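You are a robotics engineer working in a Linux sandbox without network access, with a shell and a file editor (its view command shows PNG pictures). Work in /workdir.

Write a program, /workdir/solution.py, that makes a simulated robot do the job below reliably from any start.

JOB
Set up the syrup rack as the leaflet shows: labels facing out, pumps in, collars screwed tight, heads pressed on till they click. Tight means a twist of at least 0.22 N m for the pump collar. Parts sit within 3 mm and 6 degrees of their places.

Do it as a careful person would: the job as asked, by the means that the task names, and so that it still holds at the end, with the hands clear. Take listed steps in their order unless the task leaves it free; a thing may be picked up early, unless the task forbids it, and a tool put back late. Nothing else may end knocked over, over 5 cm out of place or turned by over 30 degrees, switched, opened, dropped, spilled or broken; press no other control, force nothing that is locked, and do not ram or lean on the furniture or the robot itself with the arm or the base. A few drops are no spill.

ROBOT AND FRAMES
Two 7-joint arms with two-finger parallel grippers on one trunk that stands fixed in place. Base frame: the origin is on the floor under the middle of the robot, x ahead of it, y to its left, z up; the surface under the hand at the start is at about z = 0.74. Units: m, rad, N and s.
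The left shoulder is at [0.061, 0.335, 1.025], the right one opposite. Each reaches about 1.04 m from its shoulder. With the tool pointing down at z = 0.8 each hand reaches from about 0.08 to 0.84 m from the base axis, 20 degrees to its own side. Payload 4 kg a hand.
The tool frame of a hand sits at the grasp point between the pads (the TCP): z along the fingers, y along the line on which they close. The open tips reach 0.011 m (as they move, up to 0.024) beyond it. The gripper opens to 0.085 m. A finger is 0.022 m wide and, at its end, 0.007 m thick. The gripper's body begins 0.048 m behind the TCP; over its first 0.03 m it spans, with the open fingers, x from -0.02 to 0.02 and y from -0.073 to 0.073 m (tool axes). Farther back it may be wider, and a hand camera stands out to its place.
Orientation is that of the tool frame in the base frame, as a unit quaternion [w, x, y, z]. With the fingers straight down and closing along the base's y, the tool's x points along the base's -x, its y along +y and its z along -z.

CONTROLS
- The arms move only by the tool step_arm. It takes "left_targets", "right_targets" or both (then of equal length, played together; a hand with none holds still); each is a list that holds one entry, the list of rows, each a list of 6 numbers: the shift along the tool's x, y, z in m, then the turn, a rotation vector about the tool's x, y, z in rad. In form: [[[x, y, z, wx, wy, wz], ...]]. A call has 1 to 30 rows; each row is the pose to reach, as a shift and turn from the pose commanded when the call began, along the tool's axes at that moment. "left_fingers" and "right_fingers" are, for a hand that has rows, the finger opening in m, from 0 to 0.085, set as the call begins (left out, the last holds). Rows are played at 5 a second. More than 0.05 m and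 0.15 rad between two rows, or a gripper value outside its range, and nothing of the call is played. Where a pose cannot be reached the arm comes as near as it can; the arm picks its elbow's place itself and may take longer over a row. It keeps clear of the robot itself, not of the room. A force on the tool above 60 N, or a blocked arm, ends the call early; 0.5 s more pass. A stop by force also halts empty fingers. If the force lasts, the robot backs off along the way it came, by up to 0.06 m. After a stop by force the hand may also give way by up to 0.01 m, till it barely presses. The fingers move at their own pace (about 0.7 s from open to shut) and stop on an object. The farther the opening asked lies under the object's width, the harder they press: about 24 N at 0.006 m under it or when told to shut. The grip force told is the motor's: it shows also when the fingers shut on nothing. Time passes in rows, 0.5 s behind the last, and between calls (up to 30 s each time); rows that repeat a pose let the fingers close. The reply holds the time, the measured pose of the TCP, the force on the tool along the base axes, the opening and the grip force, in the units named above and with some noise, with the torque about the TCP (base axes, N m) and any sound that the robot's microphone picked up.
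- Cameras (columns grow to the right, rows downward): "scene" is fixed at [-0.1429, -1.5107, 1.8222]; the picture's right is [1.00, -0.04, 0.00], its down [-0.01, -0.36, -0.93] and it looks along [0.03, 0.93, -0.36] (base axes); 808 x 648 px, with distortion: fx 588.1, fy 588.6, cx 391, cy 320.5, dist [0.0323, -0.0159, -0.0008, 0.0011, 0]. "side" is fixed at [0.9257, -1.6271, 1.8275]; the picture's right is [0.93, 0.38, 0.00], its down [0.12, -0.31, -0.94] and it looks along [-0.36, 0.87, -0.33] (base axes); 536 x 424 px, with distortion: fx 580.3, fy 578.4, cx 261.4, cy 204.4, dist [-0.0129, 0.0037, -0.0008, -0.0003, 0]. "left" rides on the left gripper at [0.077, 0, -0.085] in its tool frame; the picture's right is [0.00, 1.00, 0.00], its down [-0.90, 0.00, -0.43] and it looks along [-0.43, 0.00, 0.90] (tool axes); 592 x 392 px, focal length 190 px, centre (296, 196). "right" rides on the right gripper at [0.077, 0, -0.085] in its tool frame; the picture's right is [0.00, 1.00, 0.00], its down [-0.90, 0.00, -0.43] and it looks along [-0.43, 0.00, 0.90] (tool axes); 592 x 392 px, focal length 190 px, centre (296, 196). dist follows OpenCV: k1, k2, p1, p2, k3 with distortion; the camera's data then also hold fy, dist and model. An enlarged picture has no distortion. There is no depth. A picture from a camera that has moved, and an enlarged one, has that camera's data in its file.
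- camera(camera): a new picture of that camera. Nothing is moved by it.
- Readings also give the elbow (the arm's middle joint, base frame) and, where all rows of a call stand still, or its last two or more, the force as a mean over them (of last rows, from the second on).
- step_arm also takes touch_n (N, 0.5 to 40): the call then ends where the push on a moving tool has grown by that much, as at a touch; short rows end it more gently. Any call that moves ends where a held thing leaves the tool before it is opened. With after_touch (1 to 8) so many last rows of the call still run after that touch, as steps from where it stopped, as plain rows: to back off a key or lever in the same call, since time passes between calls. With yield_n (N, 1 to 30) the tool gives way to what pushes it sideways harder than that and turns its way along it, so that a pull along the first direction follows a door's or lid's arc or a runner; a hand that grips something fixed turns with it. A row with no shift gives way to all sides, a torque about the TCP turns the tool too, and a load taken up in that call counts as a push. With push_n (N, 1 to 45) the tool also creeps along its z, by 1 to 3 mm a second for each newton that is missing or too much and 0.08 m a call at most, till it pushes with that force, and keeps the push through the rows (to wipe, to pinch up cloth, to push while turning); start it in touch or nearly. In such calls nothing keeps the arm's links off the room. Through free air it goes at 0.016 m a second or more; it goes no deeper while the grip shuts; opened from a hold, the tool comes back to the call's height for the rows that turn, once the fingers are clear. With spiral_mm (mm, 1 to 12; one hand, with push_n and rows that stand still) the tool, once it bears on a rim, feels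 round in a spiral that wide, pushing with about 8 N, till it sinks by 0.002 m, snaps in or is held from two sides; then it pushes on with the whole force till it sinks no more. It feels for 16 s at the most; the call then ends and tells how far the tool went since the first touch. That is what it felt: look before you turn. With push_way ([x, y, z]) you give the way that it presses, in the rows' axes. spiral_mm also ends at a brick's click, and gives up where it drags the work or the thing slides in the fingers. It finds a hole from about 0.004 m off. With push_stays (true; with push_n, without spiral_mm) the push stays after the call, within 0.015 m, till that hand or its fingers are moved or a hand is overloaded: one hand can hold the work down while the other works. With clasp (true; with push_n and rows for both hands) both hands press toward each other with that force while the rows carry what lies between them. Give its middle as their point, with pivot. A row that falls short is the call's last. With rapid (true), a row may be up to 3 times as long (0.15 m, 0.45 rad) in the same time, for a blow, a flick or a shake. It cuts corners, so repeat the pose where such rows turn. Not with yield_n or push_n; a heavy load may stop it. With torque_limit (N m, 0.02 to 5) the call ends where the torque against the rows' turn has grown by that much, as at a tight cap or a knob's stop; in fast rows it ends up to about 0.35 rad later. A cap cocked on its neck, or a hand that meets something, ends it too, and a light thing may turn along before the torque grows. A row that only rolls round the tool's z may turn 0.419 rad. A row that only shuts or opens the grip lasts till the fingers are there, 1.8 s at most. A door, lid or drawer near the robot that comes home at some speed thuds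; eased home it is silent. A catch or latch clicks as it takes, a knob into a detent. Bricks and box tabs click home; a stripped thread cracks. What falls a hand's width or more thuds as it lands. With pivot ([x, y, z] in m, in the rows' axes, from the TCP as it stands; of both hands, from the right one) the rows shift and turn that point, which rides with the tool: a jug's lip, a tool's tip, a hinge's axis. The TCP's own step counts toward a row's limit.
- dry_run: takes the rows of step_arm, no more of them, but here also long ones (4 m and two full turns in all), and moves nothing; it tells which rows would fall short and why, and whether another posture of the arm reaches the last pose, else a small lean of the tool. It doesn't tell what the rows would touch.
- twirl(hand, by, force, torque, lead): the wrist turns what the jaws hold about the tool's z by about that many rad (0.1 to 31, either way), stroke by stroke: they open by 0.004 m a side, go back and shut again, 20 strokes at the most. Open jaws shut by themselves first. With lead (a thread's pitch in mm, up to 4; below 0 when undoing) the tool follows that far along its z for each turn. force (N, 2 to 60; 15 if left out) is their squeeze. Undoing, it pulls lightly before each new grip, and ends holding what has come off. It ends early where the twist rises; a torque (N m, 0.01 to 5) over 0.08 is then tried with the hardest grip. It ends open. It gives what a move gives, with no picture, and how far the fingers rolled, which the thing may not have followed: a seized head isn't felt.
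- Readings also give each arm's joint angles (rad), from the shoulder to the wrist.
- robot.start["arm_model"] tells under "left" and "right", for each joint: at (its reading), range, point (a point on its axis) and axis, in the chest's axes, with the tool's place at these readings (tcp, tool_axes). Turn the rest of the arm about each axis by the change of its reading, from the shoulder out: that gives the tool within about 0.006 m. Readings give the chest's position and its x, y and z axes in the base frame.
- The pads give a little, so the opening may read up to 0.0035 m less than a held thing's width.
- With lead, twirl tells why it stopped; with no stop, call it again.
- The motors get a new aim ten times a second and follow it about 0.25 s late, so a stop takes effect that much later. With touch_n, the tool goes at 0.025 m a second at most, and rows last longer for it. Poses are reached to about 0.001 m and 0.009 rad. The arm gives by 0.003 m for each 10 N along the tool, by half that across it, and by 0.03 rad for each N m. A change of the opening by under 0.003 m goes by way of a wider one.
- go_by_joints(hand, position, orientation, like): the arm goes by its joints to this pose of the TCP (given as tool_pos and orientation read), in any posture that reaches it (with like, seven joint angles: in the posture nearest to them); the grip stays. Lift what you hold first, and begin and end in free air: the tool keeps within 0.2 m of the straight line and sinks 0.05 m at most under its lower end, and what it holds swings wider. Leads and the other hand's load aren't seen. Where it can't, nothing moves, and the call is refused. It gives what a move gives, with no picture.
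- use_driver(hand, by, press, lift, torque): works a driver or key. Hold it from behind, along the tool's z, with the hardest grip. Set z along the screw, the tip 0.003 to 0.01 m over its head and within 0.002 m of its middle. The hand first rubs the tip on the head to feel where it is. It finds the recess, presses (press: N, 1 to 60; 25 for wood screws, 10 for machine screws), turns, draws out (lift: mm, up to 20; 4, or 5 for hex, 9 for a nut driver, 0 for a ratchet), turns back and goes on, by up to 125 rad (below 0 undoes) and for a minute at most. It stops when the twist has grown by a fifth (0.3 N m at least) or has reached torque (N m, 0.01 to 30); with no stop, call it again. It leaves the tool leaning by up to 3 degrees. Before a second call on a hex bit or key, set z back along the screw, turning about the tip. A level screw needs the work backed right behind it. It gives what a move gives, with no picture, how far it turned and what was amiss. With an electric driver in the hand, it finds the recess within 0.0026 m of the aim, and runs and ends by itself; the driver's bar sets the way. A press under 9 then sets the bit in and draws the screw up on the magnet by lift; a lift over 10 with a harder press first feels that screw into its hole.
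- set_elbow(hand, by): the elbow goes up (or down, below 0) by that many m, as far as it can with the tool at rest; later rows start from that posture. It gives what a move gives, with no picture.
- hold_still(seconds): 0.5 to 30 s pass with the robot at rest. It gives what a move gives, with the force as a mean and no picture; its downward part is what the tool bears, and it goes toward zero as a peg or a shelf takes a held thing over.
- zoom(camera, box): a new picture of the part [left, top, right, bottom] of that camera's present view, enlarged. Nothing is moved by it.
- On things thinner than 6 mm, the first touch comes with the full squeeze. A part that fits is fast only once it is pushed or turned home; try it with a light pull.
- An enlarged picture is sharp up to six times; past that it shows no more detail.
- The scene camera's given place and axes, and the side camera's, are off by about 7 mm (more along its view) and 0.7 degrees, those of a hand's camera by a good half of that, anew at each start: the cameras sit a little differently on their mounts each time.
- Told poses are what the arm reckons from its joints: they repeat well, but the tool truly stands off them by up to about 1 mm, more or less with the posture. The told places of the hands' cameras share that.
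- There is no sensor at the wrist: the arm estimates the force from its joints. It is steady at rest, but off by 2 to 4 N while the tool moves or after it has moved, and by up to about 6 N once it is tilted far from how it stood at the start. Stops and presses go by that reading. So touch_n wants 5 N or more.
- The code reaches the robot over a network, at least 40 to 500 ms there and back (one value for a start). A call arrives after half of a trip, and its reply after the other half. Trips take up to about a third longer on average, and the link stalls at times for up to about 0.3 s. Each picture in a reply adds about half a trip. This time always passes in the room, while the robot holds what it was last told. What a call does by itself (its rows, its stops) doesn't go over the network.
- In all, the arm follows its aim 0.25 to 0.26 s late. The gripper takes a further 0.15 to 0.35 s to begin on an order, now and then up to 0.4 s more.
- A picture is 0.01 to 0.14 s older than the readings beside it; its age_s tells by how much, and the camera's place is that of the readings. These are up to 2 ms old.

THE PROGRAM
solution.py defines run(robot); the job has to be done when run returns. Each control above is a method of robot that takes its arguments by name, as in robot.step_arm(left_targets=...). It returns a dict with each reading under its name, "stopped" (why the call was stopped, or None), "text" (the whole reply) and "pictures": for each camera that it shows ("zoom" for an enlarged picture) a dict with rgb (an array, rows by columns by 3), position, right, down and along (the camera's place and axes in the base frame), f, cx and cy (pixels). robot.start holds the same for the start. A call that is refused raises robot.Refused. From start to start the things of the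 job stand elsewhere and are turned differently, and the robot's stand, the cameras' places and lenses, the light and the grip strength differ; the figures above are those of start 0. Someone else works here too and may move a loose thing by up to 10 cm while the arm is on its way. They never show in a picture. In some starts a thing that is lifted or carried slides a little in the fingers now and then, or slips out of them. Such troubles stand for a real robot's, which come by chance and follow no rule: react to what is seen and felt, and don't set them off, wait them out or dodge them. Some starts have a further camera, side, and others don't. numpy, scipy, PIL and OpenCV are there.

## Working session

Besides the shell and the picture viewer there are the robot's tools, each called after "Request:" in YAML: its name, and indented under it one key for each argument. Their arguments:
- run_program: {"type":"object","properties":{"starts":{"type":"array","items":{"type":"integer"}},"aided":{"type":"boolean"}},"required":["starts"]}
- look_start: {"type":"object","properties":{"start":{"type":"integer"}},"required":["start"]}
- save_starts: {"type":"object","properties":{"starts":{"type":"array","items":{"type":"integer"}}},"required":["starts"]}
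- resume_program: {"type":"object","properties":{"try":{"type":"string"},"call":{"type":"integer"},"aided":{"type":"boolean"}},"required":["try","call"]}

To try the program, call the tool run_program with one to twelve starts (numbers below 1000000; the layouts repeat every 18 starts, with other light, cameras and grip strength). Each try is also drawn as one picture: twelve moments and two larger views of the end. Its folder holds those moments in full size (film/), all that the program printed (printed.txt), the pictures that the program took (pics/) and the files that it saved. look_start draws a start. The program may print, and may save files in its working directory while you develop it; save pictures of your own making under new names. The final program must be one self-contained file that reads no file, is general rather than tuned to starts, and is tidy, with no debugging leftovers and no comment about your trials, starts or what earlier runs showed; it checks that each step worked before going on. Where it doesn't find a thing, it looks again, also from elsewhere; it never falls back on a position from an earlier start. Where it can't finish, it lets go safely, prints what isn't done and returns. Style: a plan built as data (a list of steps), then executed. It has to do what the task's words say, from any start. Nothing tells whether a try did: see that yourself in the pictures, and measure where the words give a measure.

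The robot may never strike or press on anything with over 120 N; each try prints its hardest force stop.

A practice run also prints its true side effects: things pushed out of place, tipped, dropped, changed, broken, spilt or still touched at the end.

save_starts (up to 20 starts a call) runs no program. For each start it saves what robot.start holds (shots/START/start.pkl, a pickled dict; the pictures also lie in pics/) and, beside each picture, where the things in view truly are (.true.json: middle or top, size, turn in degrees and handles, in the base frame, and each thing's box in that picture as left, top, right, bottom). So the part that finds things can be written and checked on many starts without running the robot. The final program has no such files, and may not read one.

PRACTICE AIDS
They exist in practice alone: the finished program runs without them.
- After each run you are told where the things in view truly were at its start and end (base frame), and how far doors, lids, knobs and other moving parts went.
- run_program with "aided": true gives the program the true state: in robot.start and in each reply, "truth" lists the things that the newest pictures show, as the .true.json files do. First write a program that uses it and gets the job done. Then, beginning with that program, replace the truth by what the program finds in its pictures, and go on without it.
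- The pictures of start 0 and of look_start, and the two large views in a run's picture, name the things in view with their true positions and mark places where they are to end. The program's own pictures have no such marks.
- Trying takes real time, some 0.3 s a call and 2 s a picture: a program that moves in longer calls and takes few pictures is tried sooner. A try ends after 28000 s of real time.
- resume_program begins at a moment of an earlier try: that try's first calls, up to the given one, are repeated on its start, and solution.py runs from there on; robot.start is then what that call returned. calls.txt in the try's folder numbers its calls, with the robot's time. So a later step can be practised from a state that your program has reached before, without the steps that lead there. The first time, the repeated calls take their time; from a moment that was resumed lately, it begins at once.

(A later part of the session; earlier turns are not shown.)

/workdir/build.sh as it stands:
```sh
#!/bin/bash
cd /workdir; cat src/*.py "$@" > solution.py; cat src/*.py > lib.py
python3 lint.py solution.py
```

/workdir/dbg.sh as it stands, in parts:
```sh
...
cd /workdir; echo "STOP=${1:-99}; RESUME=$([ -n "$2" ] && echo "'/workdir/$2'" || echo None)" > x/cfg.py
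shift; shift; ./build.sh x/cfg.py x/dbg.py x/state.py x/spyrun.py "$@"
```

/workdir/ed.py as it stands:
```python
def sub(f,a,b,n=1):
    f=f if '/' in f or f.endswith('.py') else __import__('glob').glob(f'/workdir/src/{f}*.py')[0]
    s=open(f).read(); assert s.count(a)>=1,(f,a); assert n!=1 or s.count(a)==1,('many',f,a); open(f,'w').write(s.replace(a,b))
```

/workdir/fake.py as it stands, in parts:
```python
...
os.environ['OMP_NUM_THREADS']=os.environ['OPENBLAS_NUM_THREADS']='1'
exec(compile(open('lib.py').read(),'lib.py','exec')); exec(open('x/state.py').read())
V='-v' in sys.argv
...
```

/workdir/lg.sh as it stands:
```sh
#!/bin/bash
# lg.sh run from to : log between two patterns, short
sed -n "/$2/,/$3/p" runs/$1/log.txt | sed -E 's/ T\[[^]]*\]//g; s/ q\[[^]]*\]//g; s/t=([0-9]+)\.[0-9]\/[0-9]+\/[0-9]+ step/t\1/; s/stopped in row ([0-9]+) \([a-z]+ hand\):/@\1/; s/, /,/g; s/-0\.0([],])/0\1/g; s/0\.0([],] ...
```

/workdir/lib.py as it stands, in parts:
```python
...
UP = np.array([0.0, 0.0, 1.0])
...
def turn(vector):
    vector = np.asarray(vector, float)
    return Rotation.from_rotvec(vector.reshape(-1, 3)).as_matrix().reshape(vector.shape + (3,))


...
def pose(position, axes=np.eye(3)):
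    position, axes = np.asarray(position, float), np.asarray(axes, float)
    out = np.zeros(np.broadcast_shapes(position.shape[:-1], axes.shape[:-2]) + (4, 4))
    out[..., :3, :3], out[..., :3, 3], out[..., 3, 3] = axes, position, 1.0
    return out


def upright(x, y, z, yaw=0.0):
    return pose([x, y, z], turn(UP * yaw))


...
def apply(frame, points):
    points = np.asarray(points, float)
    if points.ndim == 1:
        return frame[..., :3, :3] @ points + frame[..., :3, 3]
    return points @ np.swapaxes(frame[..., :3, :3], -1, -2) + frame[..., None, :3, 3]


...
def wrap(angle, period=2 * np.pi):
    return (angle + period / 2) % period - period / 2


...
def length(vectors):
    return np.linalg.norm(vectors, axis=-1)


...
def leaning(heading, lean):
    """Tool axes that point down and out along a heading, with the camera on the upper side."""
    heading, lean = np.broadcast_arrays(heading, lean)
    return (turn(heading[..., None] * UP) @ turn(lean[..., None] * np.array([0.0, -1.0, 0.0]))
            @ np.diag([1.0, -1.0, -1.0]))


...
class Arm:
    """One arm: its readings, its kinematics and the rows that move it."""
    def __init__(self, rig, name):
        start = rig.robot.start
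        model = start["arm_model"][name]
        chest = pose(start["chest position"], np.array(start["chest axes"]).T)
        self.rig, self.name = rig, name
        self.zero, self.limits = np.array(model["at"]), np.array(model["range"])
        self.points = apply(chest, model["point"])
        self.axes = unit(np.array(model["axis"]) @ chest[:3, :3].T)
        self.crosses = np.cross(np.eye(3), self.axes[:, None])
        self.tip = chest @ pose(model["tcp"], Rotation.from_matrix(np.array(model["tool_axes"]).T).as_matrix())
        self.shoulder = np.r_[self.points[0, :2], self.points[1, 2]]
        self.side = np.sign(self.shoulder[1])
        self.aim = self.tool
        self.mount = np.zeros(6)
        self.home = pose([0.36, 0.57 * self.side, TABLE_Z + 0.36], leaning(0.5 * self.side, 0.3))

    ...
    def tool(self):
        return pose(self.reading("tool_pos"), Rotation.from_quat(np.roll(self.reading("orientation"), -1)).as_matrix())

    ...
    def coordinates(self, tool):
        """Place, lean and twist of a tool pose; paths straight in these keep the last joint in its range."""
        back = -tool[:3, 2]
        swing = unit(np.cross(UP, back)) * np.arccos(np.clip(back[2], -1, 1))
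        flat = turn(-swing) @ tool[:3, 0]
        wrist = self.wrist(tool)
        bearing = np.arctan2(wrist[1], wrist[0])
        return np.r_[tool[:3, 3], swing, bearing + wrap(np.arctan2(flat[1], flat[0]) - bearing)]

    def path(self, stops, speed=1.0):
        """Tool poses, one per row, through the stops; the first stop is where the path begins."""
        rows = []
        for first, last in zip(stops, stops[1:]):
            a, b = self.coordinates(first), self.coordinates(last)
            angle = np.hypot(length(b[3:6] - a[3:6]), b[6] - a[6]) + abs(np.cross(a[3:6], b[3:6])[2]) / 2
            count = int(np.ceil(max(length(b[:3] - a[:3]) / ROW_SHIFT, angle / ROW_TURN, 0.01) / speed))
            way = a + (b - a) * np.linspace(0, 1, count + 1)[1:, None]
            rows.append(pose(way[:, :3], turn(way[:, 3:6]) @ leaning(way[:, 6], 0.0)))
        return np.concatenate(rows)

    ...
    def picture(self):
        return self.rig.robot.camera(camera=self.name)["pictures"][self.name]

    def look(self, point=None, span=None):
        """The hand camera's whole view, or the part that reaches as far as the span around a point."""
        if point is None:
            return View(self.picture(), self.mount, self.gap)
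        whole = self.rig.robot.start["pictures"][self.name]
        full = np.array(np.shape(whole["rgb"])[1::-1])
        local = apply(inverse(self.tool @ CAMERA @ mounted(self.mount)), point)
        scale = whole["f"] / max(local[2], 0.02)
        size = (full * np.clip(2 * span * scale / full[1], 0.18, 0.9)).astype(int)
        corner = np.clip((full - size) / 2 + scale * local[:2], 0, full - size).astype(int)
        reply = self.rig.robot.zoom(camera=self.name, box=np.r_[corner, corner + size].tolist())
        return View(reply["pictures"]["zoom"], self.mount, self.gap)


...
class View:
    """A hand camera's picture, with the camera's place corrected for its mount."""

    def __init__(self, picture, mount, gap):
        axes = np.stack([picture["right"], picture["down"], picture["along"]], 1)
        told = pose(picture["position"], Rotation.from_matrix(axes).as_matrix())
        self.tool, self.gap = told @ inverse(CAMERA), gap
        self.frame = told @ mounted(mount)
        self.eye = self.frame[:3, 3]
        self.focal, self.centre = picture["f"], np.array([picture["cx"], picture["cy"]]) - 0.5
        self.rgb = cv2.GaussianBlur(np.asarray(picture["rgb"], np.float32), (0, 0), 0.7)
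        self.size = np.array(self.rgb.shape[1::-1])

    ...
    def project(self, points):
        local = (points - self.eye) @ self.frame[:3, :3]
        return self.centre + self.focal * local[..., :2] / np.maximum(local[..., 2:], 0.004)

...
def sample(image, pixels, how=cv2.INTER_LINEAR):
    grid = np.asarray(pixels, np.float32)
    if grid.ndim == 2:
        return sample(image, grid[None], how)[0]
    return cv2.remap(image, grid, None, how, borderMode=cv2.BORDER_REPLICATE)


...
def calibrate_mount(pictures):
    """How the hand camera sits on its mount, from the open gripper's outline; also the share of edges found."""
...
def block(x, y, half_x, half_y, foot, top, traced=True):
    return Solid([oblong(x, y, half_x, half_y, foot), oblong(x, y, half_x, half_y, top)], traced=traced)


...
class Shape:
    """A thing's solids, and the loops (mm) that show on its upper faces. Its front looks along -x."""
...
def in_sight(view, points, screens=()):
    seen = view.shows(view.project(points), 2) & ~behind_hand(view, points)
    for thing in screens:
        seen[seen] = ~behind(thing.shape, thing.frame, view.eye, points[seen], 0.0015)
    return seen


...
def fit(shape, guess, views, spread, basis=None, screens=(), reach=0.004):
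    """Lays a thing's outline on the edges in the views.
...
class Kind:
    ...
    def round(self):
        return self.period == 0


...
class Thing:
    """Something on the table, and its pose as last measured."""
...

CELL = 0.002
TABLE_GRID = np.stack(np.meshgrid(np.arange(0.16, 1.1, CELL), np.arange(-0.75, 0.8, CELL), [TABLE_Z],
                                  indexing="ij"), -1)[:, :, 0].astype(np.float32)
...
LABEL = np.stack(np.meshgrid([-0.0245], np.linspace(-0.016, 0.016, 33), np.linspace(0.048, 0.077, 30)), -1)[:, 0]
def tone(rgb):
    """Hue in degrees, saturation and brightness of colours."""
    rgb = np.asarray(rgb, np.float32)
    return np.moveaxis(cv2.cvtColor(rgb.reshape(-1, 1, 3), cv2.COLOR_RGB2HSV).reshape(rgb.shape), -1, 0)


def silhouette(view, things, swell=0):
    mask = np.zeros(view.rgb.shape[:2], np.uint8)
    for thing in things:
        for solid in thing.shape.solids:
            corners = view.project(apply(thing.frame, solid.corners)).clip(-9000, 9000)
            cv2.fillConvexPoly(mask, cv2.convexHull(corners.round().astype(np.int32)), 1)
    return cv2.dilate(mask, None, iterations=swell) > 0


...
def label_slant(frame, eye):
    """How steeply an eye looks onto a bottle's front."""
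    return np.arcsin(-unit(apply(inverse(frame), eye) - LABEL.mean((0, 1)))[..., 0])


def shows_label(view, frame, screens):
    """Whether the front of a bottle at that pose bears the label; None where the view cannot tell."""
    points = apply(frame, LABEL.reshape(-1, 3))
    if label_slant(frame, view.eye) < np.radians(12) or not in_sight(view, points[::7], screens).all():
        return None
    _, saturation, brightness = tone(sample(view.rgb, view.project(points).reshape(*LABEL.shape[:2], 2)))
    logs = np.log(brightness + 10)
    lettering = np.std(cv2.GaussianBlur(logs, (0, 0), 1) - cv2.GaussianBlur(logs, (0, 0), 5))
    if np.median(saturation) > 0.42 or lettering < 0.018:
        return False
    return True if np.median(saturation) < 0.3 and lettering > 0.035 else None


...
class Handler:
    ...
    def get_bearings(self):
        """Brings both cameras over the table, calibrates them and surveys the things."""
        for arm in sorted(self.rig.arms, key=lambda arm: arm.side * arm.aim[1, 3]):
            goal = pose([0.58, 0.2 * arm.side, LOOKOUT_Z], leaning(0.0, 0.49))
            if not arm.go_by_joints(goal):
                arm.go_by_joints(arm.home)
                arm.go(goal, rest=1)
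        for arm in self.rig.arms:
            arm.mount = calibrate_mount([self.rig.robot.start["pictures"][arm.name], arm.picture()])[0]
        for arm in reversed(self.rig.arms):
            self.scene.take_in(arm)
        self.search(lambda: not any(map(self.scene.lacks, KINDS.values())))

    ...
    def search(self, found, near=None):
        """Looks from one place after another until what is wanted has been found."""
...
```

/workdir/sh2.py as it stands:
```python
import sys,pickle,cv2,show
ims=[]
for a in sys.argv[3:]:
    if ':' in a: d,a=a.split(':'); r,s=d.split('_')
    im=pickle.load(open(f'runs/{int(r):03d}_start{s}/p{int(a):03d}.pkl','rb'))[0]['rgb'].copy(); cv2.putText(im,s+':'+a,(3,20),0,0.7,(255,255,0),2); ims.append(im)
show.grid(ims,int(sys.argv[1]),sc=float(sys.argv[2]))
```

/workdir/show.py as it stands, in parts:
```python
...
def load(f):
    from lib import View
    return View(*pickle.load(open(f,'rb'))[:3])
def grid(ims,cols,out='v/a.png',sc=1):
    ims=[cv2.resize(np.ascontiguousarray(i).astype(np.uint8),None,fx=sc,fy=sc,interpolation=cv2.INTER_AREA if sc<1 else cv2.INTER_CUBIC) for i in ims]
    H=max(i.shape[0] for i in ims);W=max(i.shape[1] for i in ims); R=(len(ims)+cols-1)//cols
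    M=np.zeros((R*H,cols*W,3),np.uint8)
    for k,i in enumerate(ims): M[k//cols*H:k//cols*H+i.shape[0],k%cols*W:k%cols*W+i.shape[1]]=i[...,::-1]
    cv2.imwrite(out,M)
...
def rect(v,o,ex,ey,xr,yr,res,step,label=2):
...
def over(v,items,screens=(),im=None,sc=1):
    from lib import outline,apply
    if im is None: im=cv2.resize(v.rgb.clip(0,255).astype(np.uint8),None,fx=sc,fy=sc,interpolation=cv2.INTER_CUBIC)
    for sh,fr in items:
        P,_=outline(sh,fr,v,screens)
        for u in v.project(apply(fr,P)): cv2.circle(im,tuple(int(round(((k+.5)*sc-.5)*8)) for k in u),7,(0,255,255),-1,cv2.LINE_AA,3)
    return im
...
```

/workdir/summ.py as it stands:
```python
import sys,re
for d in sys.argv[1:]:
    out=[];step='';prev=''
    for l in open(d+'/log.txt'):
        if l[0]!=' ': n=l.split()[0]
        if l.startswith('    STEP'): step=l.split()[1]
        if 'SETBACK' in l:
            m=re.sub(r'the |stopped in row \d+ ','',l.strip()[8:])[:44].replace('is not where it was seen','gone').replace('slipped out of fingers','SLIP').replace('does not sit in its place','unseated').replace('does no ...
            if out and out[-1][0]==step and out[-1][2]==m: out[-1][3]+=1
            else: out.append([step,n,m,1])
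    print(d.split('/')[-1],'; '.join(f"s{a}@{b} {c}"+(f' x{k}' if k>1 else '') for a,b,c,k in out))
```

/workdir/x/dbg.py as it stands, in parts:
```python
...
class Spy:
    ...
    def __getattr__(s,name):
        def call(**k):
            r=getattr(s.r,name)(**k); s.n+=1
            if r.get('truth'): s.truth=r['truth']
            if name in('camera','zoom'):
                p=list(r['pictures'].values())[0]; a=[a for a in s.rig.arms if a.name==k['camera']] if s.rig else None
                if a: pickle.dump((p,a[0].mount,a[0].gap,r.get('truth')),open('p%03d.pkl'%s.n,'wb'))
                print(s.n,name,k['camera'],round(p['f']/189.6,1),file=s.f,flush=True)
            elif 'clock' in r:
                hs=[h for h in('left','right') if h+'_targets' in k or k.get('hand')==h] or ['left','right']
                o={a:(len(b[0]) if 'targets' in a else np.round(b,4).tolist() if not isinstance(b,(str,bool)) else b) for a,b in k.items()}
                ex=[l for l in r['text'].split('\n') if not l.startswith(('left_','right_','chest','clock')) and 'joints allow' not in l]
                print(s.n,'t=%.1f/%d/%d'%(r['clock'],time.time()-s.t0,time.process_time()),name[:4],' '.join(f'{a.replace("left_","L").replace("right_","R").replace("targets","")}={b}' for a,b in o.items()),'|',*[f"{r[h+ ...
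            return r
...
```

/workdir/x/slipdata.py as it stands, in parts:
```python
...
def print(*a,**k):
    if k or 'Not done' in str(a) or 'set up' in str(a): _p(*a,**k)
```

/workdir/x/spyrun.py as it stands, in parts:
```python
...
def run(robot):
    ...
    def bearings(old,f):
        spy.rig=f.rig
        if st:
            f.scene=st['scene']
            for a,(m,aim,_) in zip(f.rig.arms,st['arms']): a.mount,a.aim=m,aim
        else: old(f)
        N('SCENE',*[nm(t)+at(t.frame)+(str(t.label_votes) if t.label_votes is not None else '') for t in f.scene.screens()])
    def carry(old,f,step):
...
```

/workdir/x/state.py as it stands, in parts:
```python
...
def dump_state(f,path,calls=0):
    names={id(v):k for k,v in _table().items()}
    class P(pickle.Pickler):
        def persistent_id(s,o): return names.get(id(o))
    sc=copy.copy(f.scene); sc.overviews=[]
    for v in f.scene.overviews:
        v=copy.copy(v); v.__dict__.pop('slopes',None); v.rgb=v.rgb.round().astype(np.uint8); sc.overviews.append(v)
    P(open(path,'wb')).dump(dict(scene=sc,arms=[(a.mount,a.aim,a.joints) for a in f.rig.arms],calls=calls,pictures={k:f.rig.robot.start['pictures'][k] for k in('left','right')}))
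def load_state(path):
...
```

View /workdir/v/a.png

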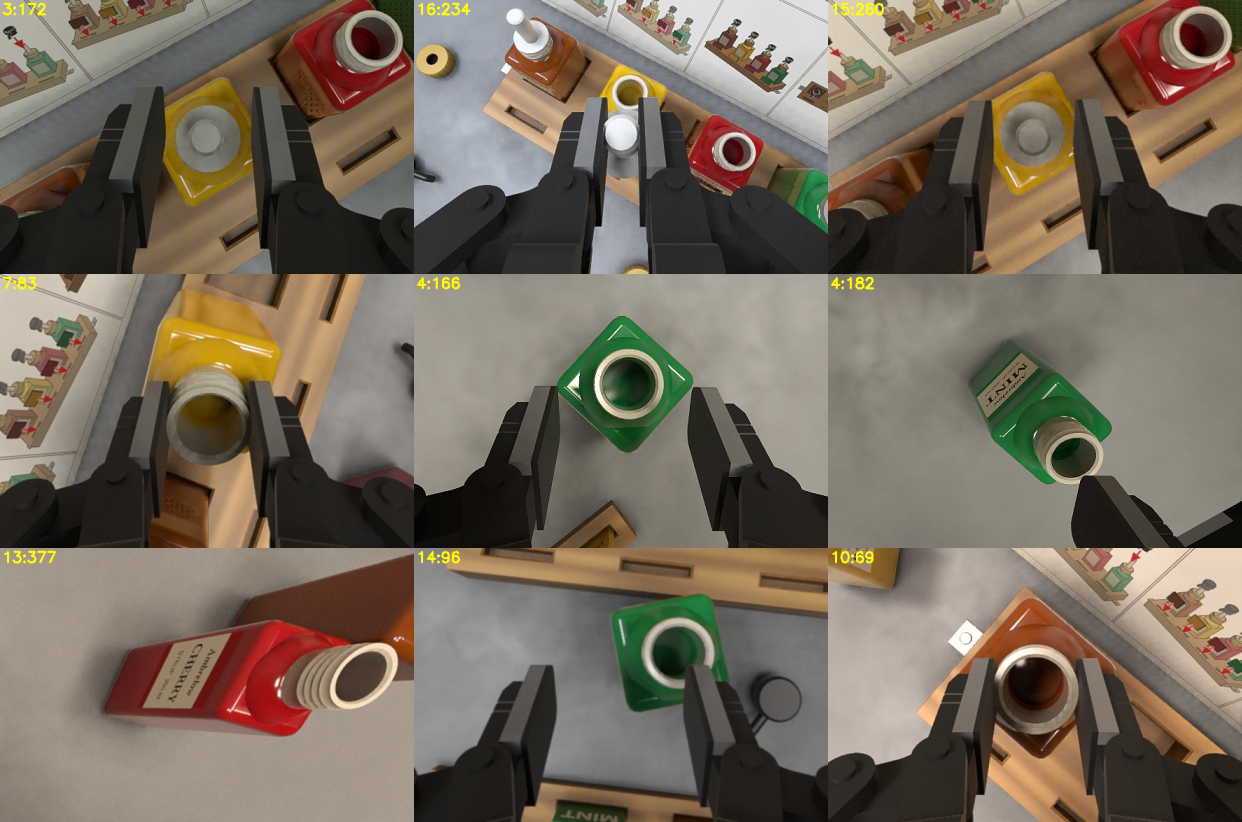

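```bash
cd /workdir && cat > moved.py <<'EOF'
import re,pickle,sys,glob,numpy as np
for run in sys.argv[1:]:
    known={};out=[];legs=[];n=0
    for line in open(f'{run}/log.txt'):
        if line[0]!=' ': n=int(line.split()[0])
        if 'LEG' in line: legs.append((n,line.split()[1]))
    grips=[(int(l.split()[0]),np.array(eval(re.search(r'\| (\[.*?\])',l)[1]))) for l in open(f'{run}/log.txt') if 'fingers=0.0 ' in l]
    st=pickle.load(open(f"shots/{int(run.split('start')[1])%18}/start.pkl",'rb')); seen=[]
    import json
    for f in glob.glob(f"shots/{int(run.split('start')[1])%18}/pics/*.true.json"):
        j=json.load(open(f)); seen+=[(t['name'],np.array(t.get('centre',t.get('middle')))) for t in (j if isinstance(j,list) else j['things'])]
    for f in sorted(glob.glob(run+'/p[0-9]*.pkl')):
        n=int(f.split('/p')[-1][:-4]); tr=pickle.load(open(f,'rb'))[3] or []
        for t in tr:
            c=np.array(t['centre'])
            if t['foot_top_z'][0]<.742 and not any(a==t['name'] and np.linalg.norm(b-c)<.004 for a,b in seen):
                seen.append((t['name'],c)); lg=[x for x in legs if x[0]<n][-1:]
                out.append(f"{n}:{t['name'].replace('pump ','')}{c.tolist()}t{t['tilt']}<{lg[0][1][:7]+'@%d'%lg[0][0] if lg else ''}".replace(', ',',').replace('0.','.'))
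    print(run[14:],*out[:7])
EOF
python3 moved.py runs/017_start{12,13,14,16,6,5}; ./lg.sh 017_start14 "STEP 12" "SETBACK" 150;  ./lg.sh 017_start14 "^11[0-9] " "SETBACK" 150 | tail -7; ./lg.sh 017_start12 "STEP 11" "^54[0-9] " 150 | sed -n '8,24p'
```

```text
12 215:stem[.534,-.083,.75]t85<stem@180 215:collar[.53,-.16,.749]t0<stem@180 228:stem[.534,-.078,.75]t85<collar@221
13 99:caramel bottle[.521,.327,.806]t0<car.bot@97 175:caramel bottle[.526,.344,.806]t0<car.bot@173 226:caramel bottle[.537,.354,.807]t0<car.bot@224 301:banana bottle[.712,.335,.807]t0<ban.bot@299
14 65:mint bottle[.645,.088,.806]t0<ban.bot@56 109:mint bottle[.64,.032,.765]t90<min.bot@102 109:head[.555,-.074,.752]t0<min.bot@102 425:mint bottle[.652,.017,.765]t90<head@423 427:mint bottle[.647,.017,.765]t90<head@423 507:mint bottle[.647,.01,.765]t90<ban.tag@499 521:mint bottle[.657,.012,.765]t90<che.tag@513
16 106:banana bottle[.449,.22,.807]t0<ban.bot@47 286:stem[.788,-.403,.779]t115<stem@284 339:stem[.965,-.302,.75]t85<stem@337
6 59:banana bottle[.729,.549,.765]t90<ban.bot@50 148:mint bottle[.44,.128,.807]t0<min.bot@145 496:stem[.682,-.186,.752]t83<stem@494 562:stem[.745,-.397,.75]t85<stem@501 665:mint tag[.58,.194,.759]t0<min.tag@655
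5 72:mint bottle[.755,.31,.806]t0<car.bot@64
    STEP 12 head of the caramel syrup call 420
421 t=711.5/1515/16 go_b hand=left position=[0.36,0.57,1.1] orientation=[-0.037,0.958,0.2446,0.1448] like=[0,0,0,1.8,0,0.9,0] | [0.3603,0.5697,1.0992]
    LEG head l cost 0.9 lean 24 take -33 put -0 
422 t715 R=17 | [0.3561,-0.5681,1.1003] F[1.0,0.4,-0.6] g0.0516/0.0
423 t719 L=16 Lfingers=0.044 | [0.6136,0.0233,0.8139] F[0.5,3.0,-0.3] g0.0481/0.0 stops so far: 1,the hardest at 60 N @16 the force on the tool passed
    SETBACK @16 the force on the tool passed its limit at 60 N (the readings are from after the stop); the commanded pose is now the measured one
114 t141 L=5 Lfingers=0.085 | [0.4239,0.1894,1.0796] F[0.9,1.3,-0.8] g0.0853/0.1
    FALLEN [('caramel bottle',[0.758,0.186,0.813],-90,0),('banana bottle',[0.758,0.095,0.813],-91.0,0),('cherry bottle',[0.759,0.005,0.813],-90,0),('m
    SETBACK the bottle slipped out of the fingers
    measure_load True collar 0.94 [0.7,-0.2,0.4,-0.5,0,0]
409 t792 R=15 | [0.6666,-0.0976,0.9582] F[0.2,-1.6,-2.7] g0.0376/38.1
    measure_load True collar 0.94 [0.2,0.1,-0.1,0.4,-0.5,0]
    remeasure True stem 0.70 [-4.3,-1.8,0,0,0,0] stem 0.73 [0.7,0.4,0,0,0,0]
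412 t794 R=3 | [0.6954,-0.0872,0.9555] F[1.5,-0.8,-1.2] g0.0376/37.9
413 t796 R=2 | [0.6965,-0.0875,0.955] F[1.1,-1.4,-1.2] g0.0376/37.9
414 t799 touch_n=8 R=9 | [0.6971,-0.0874,0.9072] F[1.1,0,-1.9] g0.0376/37.9 @9 TOUCH
415 t800 touch_n=8 R=2 | [0.6985,-0.0872,0.9015] F[2.8,-0.3,4.2] g0.0376/37.6
416 t803 R=9 | [0.6994,-0.0775,0.9006] F[6.6,1.8,2.5] g0.0376/37.4
417 t805 R=1 Rfingers=0.0465 | [0.6996,-0.0778,0.9005] F[1.8,0.5,-1.5] g0.0464/0.1
418 t809 rapid=True R=6 | [0.7007,-0.0925,0.8971] F[0.9,0.2,0.5] g0.0464/1.0
419 t810 R=1 Rfingers=0.0 | [0.7009,-0.0935,0.8979] F[3.2,0.1,2.6] g0.038/37.4
420 t815 R=17 | [0.6987,-0.0779,0.897] F[4.0,3.2,-1.9] g0.0376/37.8
421 t817 R=1 Rfingers=0.0465 | [0.699,-0.0782,0.897] F[0.5,-0.6,-1.5] g0.0464/0.1
422 t821 rapid=True R=6 | [0.7006,-0.0924,0.8979] F[3.1,-0.5,-0.9] g0.0468/0.7
423 t822 R=1 Rfingers=0.0 | [0.7009,-0.0928,0.8977] F[4.1,1.1,0.9] g0.038/38.2
424 t826 R=17 | [0.6995,-0.0785,0.897] F[4.2,0.4,-2.5] g0.038/38.1
```

```bash
cd /workdir && ./lg.sh 017_start12 "STEP 7" "SETBACK" 150 | cut -c1-130;  ./lg.sh 017_start14 "^10[3-9] " "^11[0-9] " 150 | head -8; python3 sh2.py 3 0.7 17_12:183 187 189 195 215 217 17_14:109 17_6:59 665
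```

```text
    STEP 7 stem of the mint syrup call 180
    LEG stem l cost 0.6 lean 42 take -40 put -40 
181 t307 L=10 Lfingers=0.026 | [0.6724,-0.2691,0.9415] F[-0.3,-1.9,-0.9] g0.0264/0.1
    remeasure True stem 0.95 [-0.3,1.0,0,0,0,0]
183 t309 touch_n=12 L=3 | [0.6729,-0.2684,0.9092] F[-0.3,-1.1,-1.1] g0.0264/0.0
184 t311 L=1 Lfingers=0.0 | [0.673,-0.2683,0.9093] F[-0.3,-0.3,-0.9] g0.012/37.4
185 t314 L=9 | [0.6723,-0.2682,1.0423] F[0.3,-1.6,-2.9] g0.012/38.0
    measure_load True stem 0.91 [0.2,0.2,0.9,-0.2,0,0]
187 t317 L=7 | [0.6669,-0.0494,1.0468] F[0.2,-1.9,-1.7] g0.012/37.6
    measure_load True stem 0.59 [2.4,0.2,-0.7,0.5,-1.0,0] stem 0.70 [3.7,-1.0,-12.7,0.3,-3.0,0] stem 0.68 [0.8,-1.2,-1.7,-1.0,-1.1
    remeasure True bottle 0.98 [-0.2,0.3,0,0,0,0]
190 t319 L=2 | [0.6657,-0.0474,1.0614] F[-0.4,-2.0,-2.1] g0.012/37.6
191 t321 L=4 | [0.7001,-0.0771,1.0583] F[-0.5,-1.1,-2.6] g0.012/37.4
192 t322 L=2 | [0.7009,-0.0757,1.0577] F[-0.3,-1.5,-2.1] g0.012/37.9
193 t324 L=2 | [0.7002,-0.0767,1.0584] F[-0.5,-1.4,-1.4] g0.012/38.0
194 t326 touch_n=8 L=19 | [0.7008,-0.0772,1.0394] F[-0.7,-1.9,-2.6] g0.012/37.8 @6 TOUCH
195 t329 touch_n=8 L=17 | [0.7007,-0.0771,1.0106] F[-0.5,-1.6,-1.2] g0.012/37.5 @7 TOUCH
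196 t330 L=3 | [0.7,-0.0764,1.0613] F[0.4,-1.0,-3.0] g0.012/37.6
197 t332 L=3 | [0.6575,-0.0425,1.0625] F[0.5,-1.5,-2.0] g0.012/38.1
    measure_load True stem 0.76 [1.7,-1.0,-1.6,0.2,0,0] stem 0.77 [0.9,-1.6,-4.4,-0.1,0.8,0] stem 0.85 [-0.3,-0.9,-0.9,-1.1,0.1,0]
    remeasure True bottle 0.98 [0,0.1,0,0,0,0.5]
200 t334 L=1 | [0.6557,-0.0407,1.0677] F[0.4,-1.4,-3.0] g0.012/37.3
201 t336 L=5 | [0.6982,-0.0754,1.0625] F[-0.7,-2.0,-2.1] g0.012/38.1
202 t337 L=2 | [0.699,-0.0752,1.0635] F[-0.3,-0.7,-2.1] g0.012/37.7
203 t341 touch_n=8 L=19 | [0.7,-0.0757,1.0099] F[-0.6,-0.8,-2.3] g0.012/37.6 @11 TOUCH
204 t342 touch_n=8 L=12 | [0.6994,-0.0758,1.0094] F[0.3,-0.6,-2.0] g0.012/38.0 @3 TOUCH
205 t344 L=4 | [0.699,-0.075,1.0674] F[-0.8,-0.9,-2.6] g0.012/37.7
206 t345 L=3 | [0.6485,-0.0332,1.0674] F[0.2,-2.7,-1.6] g0.012/38.2
    measure_load True stem 0.88 [1.5,-1.8,-2.0,-0.9,-0.1,0]
    remeasure True bottle 0.90 [-0.2,0.1,0,0,0,0.2]
209 t348 L=5 | [0.6973,-0.0743,1.0652] F[0,-0.5,-2.6] g0.012/37.7
210 t350 L=2 | [0.6977,-0.0742,1.066] F[-0.5,-1.6,-2.3] g0.012/37.5
211 t351 L=2 | [0.6967,-0.0745,1.0664] F[0.6,-1.6,-1.7] g0.012/37.6
212 t357 touch_n=8 L=19 | [0.6931,-0.0761,0.9396] F[-1.3,-1.6,0.4] g0.012/38.3 @19 TOUCH
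213 t359 L=1 Lfingers=0.026 | [0.6941,-0.0761,0.9395] F[-0.7,-2.3,-0.5] g0.0264/0.0
214 t360 L=3 | [0.6937,-0.0761,0.9752] F[-0.2,-1.8,-3.2] g0.0264/0.0
    remeasure True stem 0.52 [-3.8,1.8,0,0,0,0] stem 0.87 [2.7,-1.6,0,0,0,0]
    STEP 8 collar of the caramel syrup call 215
    LEG collar l cost 4.0 lean 32 take -10 put -10 
216 t364 L=9 Lfingers=0.0515 | [0.5467,-0.1306,0.8023] F[-0.4,-2.5,-2.4] g0.0516/0.0
    remeasure False collar 0.22 [4.9,1.1,0,0,0,0] collar 0.23 [0.2,-0.1,0,0,0,0]
    SETBACK the collar is not where it was seen
103 t131 L=7 Lfingers=0.042 | [0.6356,0.0916,0.9142] F[0.2,1.3,-0.9] g0.0421/0.1
    remeasure True bottle 0.96 [0.5,0,0,0,0,1.1]
105 t133 touch_n=12 L=3 | [0.636,0.0905,0.8811] F[0.3,1.0,-1.1] g0.0421/0.1
106 t135 L=1 Lfingers=0.0 | [0.636,0.0904,0.8815] F[0.6,0.7,-0.6] g0.0281/30.1
107 t136 L=4 | [0.6361,0.0902,0.9215] F[1.4,1.0,-0.3] g0.0/21.7
108 t138 L=6 Lfingers=0.085 | [0.5237,0.0895,1.0794] F[1.3,0.4,-0.1] g0.0853/0.1Traceback (most recent call last):
  File "/workdir/sh2.py", line 5, in <module>
    im=pickle.load(open(f'runs/{int(r):03d}_start{s}/p{int(a):03d}.pkl','rb'))[0]['rgb'].copy(); cv2.putText(im,s+':'+a,(3,20),0,0.7,(255,255,0),2); ims.append(im)
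                   ~~~~^^^^^^^^^^^^^^^^^^^^^^^^^^^^^^^^^^^^^^^^^^^^^^^^^^^^^^
FileNotFoundError: [Errno 2] No such file or directory: 'runs/017_start12/p183.pkl'
```

```bash
cd /workdir && python3 sh2.py 3 0.7 17_12:182 186 188 207 215 217 17_14:109 17_6:59 665
```

```text
(no output)
```

View /workdir/v/a.png

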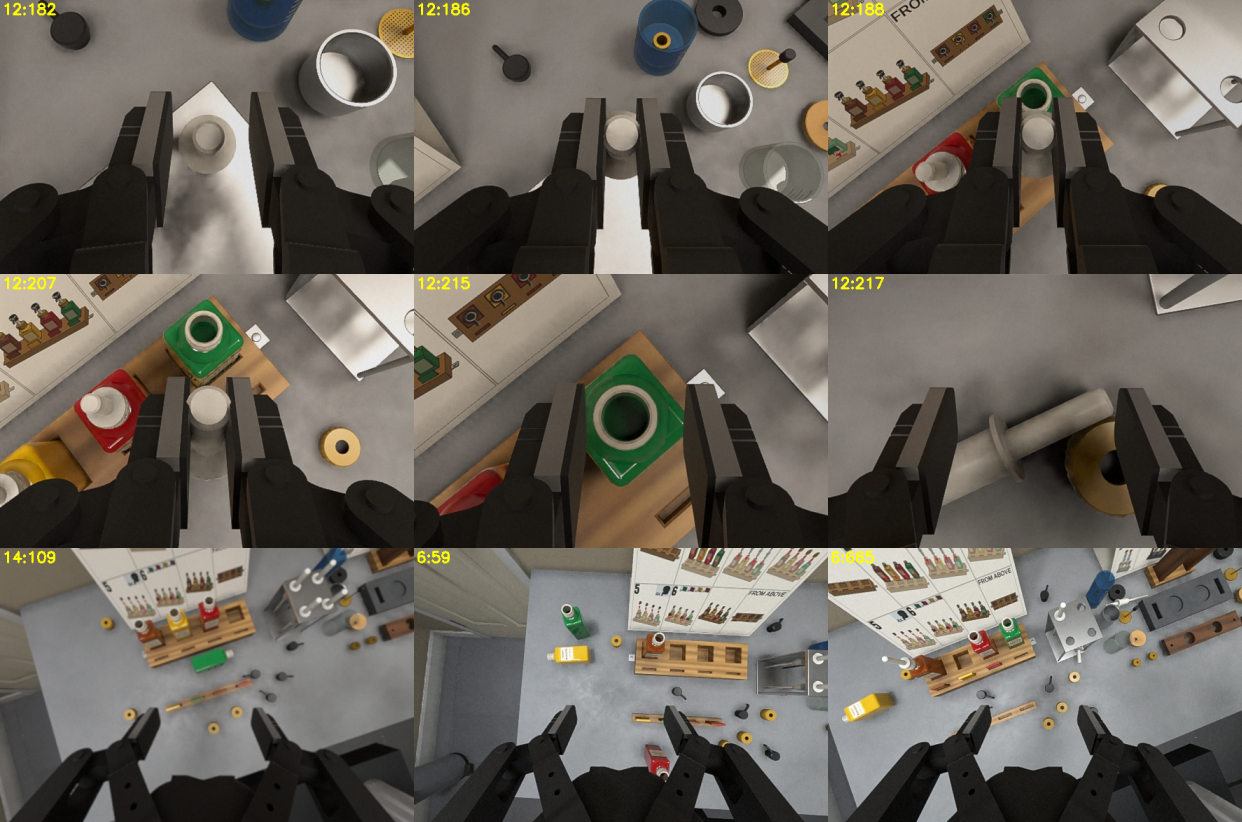

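```bash
cd /workdir
python3 moved.py runs/016_* runs/017_start{3,4,7,10,11,15} | cut -c1-330
cat > lab.py <<'EOF'
import glob,pickle,numpy as np,cv2,lib as l
R=[]
for run in sorted(glob.glob('runs/01[567]_*')):
    ref={}
    for h,n in(('left',3),('right',4)):
        v=l.View(*pickle.load(open(f'{run}/p{n:03d}.pkl','rb'))[:3]); P=l.TABLE_GRID[150:330:4,250:550:4].reshape(-1,3).astype(float); P=P[l.in_sight(v,P)]
        c=l.sample(v.rgb,v.project(P)); ref[h]=np.median(c/c.mean(1,keepdims=True),0)*np.median(c.mean(1))
    print(run[14:],*[(r.round().astype(int)) for r in ref.values()],end='; ')
    for line in open(run+'/log.txt'):
        if ' zoom ' in line: n=int(line.split()[0]); h=line.split()[2]
        if 'read_label True' in line:
            p,m,g,tr=pickle.load(open(f'{run}/p{n:03d}.pkl','rb')); v=l.View(p,m,g); v.rgb*=ref[h].mean()/ref[h]
            B=[l.Thing(l.BOTTLE,l.upright(*t['centre'][:2],t['foot_top_z'][0],np.radians(t['yaw']+90)),None,t['name']) for t in tr if 'bottle' in t['name'] and t['tilt']<3]
            b=min(B,key=lambda b:l.length(v.project(b.middle)-v.size/2)); S=[o for o in B if o is not b]; f,mt=l.fit(l.BOTTLE,b.frame,[v],l.ON_TABLE,screens=S)
            for k in range(4):
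                s=f@l.upright(0,0,0,k*np.pi/2); P=l.apply(s,l.LABEL.reshape(-1,3)); sl=np.degrees(l.label_slant(s,v.eye))
                if sl>12 and l.in_sight(v,P[::7],S).all():
                    _,sa,br=l.tone(l.sample(v.rgb,v.project(P).reshape(*l.LABEL.shape[:2],2))); lg=np.log(br+10)
                    R.append((k==0,np.median(sa),np.std(cv2.GaussianBlur(lg,(0,0),1)-cv2.GaussianBlur(lg,(0,0),5)),sl,int(run[14:]),n,mt,np.median(br)/ref[h].mean()))
R=np.array(R); np.save('lab.npy',R); np.set_printoptions(precision=3,suppress=True,linewidth=150); print()
for k in(1,0): print(k,(R[:,0]==k).sum(),np.percentile(R[R[:,0]==k][:,[1,2,7]],[0,2,10,50,90,98,100],axis=0).T)
N=R[R[:,0]==0]; print(N[(N[:,2]>.024)&(N[:,1]<.45)][:12])
EOF
python3 lab.py
```

```text
1 413:head[.658,.147,.751]t75<head@403 523:mint tag[.608,.065,.759]t0<min.tag@512
2 108:cherry bottle[.4,-.009,.807]t0<che.bot@105
8
3 94:cherry bottle[.821,.331,.807]t0<che.bot@92 517:head[.463,-.164,.752]t0<head@514
4 46:caramel bottle[.67,.372,.765]t90<car.bot@37 166:mint bottle[.459,.234,.807]t0<min.bot@164 325:stem[.673,-.354,.75]t85<stem@323 379:stem[.814,-.144,.75]t85<stem@377 533:stem[.664,-.255,.752]t88<stem@472
7 138:banana bottle[.537,.349,.806]t0<ban.bot@74 190:banana bottle[.529,.373,.806]t0<ban.bot@188 244:banana bottle[.523,.387,.807]t0<ban.bot@242 299:banana bottle[.514,.412,.806]t0<ban.bot@297 385:mint bottle[.621,.19,.807]t0<min.bot@383
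10 123:banana bottle[.694,.298,.807]t0<ban.bot@121
11
15 111:caramel bottle[.671,.368,.806]t0<car.bot@109 161:caramel bottle[.671,.378,.806]t0<car.bot@159
0 [147 146 137] [144 139 133]; 9 [116 120 121] [141 144 145]; 1 [147 149 156] [149 153 159]; 2 [141 140 140] [151 142 137]; 8 [144 141 135] [136 137 135]; 10 [166 153 143] [144 152 149]; 11 [159 154 150] [172 166 159]; 12 [115 108 100] [127 119 111]; 13 [155 141 127] [136 125 115]; 14 [125 124 123] [123 121 118]; 15 [127 123 116] [146 142 135]; 16 [170 165 163] [146 150 158]; 3 [115 119 116] [121 130 128]; 4 [135 129 118] [121 116 108]; 5 [138 133 125] [157 155 148]; 6 [141 144 144] [154 158 157]; 7 [123 121 118] [157 161 159]; 
1 142 [[0.114 0.129 0.15  0.201 0.229 0.266 0.321]
 [0.045 0.051 0.061 0.084 0.147 0.156 0.195]
 [0.658 0.677 0.726 0.915 1.066 1.144 1.16 ]]
0 297 [[0.118 0.126 0.204 0.42  0.681 0.942 0.966]
 [0.001 0.002 0.003 0.005 0.018 0.037 0.201]
 [0.391 0.477 0.531 0.674 0.961 1.121 1.207]]
[[ 0.     0.408  0.201 24.465  8.    32.     0.686  0.562]
 [ 0.     0.346  0.054 23.689  8.    70.     0.925  0.392]
 [ 0.     0.383  0.03  23.907  6.    72.     0.951  0.656]
 [ 0.     0.432  0.034 27.993  6.    84.     0.982  0.621]]
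```

```bash
cd /workdir && python3 - <<'EOF'
from ed import sub
sub('20','''    """A hand camera's picture, with the camera's place corrected for its mount."""

    def __init__(self, picture, mount, gap):''','''    """A hand camera's picture, with its place corrected for the mount and its colours for the cast."""

    def __init__(self, picture, mount, gap, gains=1.0):''')
sub('20','''np.asarray(picture["rgb"], np.float32), (0, 0), 0.7)''','''np.float32(np.multiply(picture["rgb"], gains)), (0, 0), 0.7)''')
sub('40','''def silhouette(view, things, swell=0):''','''def grey_gains(view):
    """The gains that give the table the same neutral grey in every camera."""
    points = TABLE_GRID[150:330:4, 250:550:4].reshape(-1, 3).astype(float)
    colours = sample(view.rgb, view.project(points[in_sight(view, points)])) + 1
    greys = colours.mean(1, keepdims=True)
    return TABLE_GREY / (np.median(colours / greys, 0) * np.median(greys))


def silhouette(view, things, swell=0):''')
sub('40','CELL = 0.002','CELL, TABLE_GREY = 0.002, 140')
sub('40','''    if np.median(saturation) > 0.42 or lettering < 0.018:
        return False
    return True if np.median(saturation) < 0.3 and lettering > 0.035 else None''','''    if np.median(saturation) > 0.45 or lettering < 0.02:
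        return False
    return True if np.median(saturation) < 0.32 and np.median(brightness) > 75 and lettering > 0.038 else None''')
sub('10','self.mount = np.zeros(6)','self.mount, self.gains = np.zeros(6), np.ones(3)')
sub('10','self.mount, self.gap)','self.mount, self.gap, self.gains)',2)
sub('70','''            arm.mount = calibrate_mount([self.rig.robot.start["pictures"][arm.name], arm.picture()])[0]
''','''            picture = arm.picture()
            arm.mount = calibrate_mount([self.rig.robot.start["pictures"][arm.name], picture])[0]
            arm.gains = grey_gains(View(picture, arm.mount, arm.gap))
''')
sub('10','''        """Place, lean and twist of a tool pose; paths straight in these keep the last joint in its range."""''','''        """Place, lean and heading of a tool pose. Paths that are straight in these keep a load upright."""''')
sub('10','''        return np.r_[tool[:3, 3], swing, bearing + wrap(np.arctan2(flat[1], flat[0]) - bearing)]''','''        heading = bearing + wrap(np.arctan2(flat[1], flat[0]) - bearing)
        return np.r_[tool[:3, 3], turn(-UP * heading) @ swing, heading]''')
sub('10','''turn(way[:, 3:6]) @ leaning(way[:, 6], 0.0)))''','''turn(way[:, 6:] * UP) @ turn(way[:, 3:6]) @ leaning(0.0, 0.0)))''')
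sub('x/dbg.py',"a[0].gap,r.get('truth'))","a[0].gap,r.get('truth'),a[0].gains)")
sub('x/state.py',"calls=calls,","calls=calls,gains=[a.gains for a in f.rig.arms],")
sub('x/spyrun.py',"a.mount,a.aim=m,aim\n","a.mount,a.aim=m,aim\n            for a,g in zip(f.rig.arms,st.get('gains',[])): a.gains=g\n")
sub('show.py','''    return View(*pickle.load(open(f,'rb'))[:3])''','''    import lib,os,re
    d=pickle.load(open(f,'rb'))
    if len(d)>4: g=d[4]
    elif re.search(r'01[567]_start',f):
        D=os.path.dirname(f); h=next(l.split()[2] for l in open(D+'/log.txt') if l.startswith('%d '%int(f[len(D)+2:-4])))
        if (D,h) not in _G: _G[D,h]=lib.grey_gains(View(*pickle.load(open(D+('/p003.pkl' if h=='left' else '/p004.pkl'),'rb'))[:3]))
        g=_G[D,h]
    else: g=1
    v=View(*d[:3],g); v.truth=d[3] if len(d)>3 else None; return v
_G={}''')
EOF
./build.sh
python3 - <<'EOF'
import glob,re,numpy as np,show,lib as l,cv2
def stand(run): return np.array(re.search(r'stand\((\S+) (\S+)',open(run+'/log.txt').read()).groups(),float)
def cams(run): return [show.load(f"{run}/p{int(x.split()[0]):03d}.pkl") for x in open(run+'/log.txt') if ' camera ' in x and int(x.split()[0])>4]
ims=[]
for run in('runs/017_start5','runs/017_start4','runs/016_start1'):
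    s=stand(run); V=cams(run)
    v=min(V,key=lambda v:l.length(v.eye[:2]-s-[.12,-.05])); print(v.eye[:2]-s)
    ims.append(show.rect(v,[*s,.74],[0,-1,0],[1,0,0],(-130,280),(-150,300),1,25))
for d in([-.2,.2],[.1,.4],[-.25,0]):
    v=min(V,key=lambda v:l.length(v.eye[:2]-s-d)); u=v.project(np.r_[s,.8]); im=show.over(v,[(l.Shape([l.block(0,0,57,51,0,128)]),l.upright(*s,.74))],sc=2.5)
    ims.append(cv2.getRectSubPix(im,(410,400),tuple(map(float,u*2.5))))
show.grid(ims,3)
EOF
```

```text
[0.12081085 0.00376247]
[0.12049973 0.00996159]
[0.12104207 0.00691922]
```

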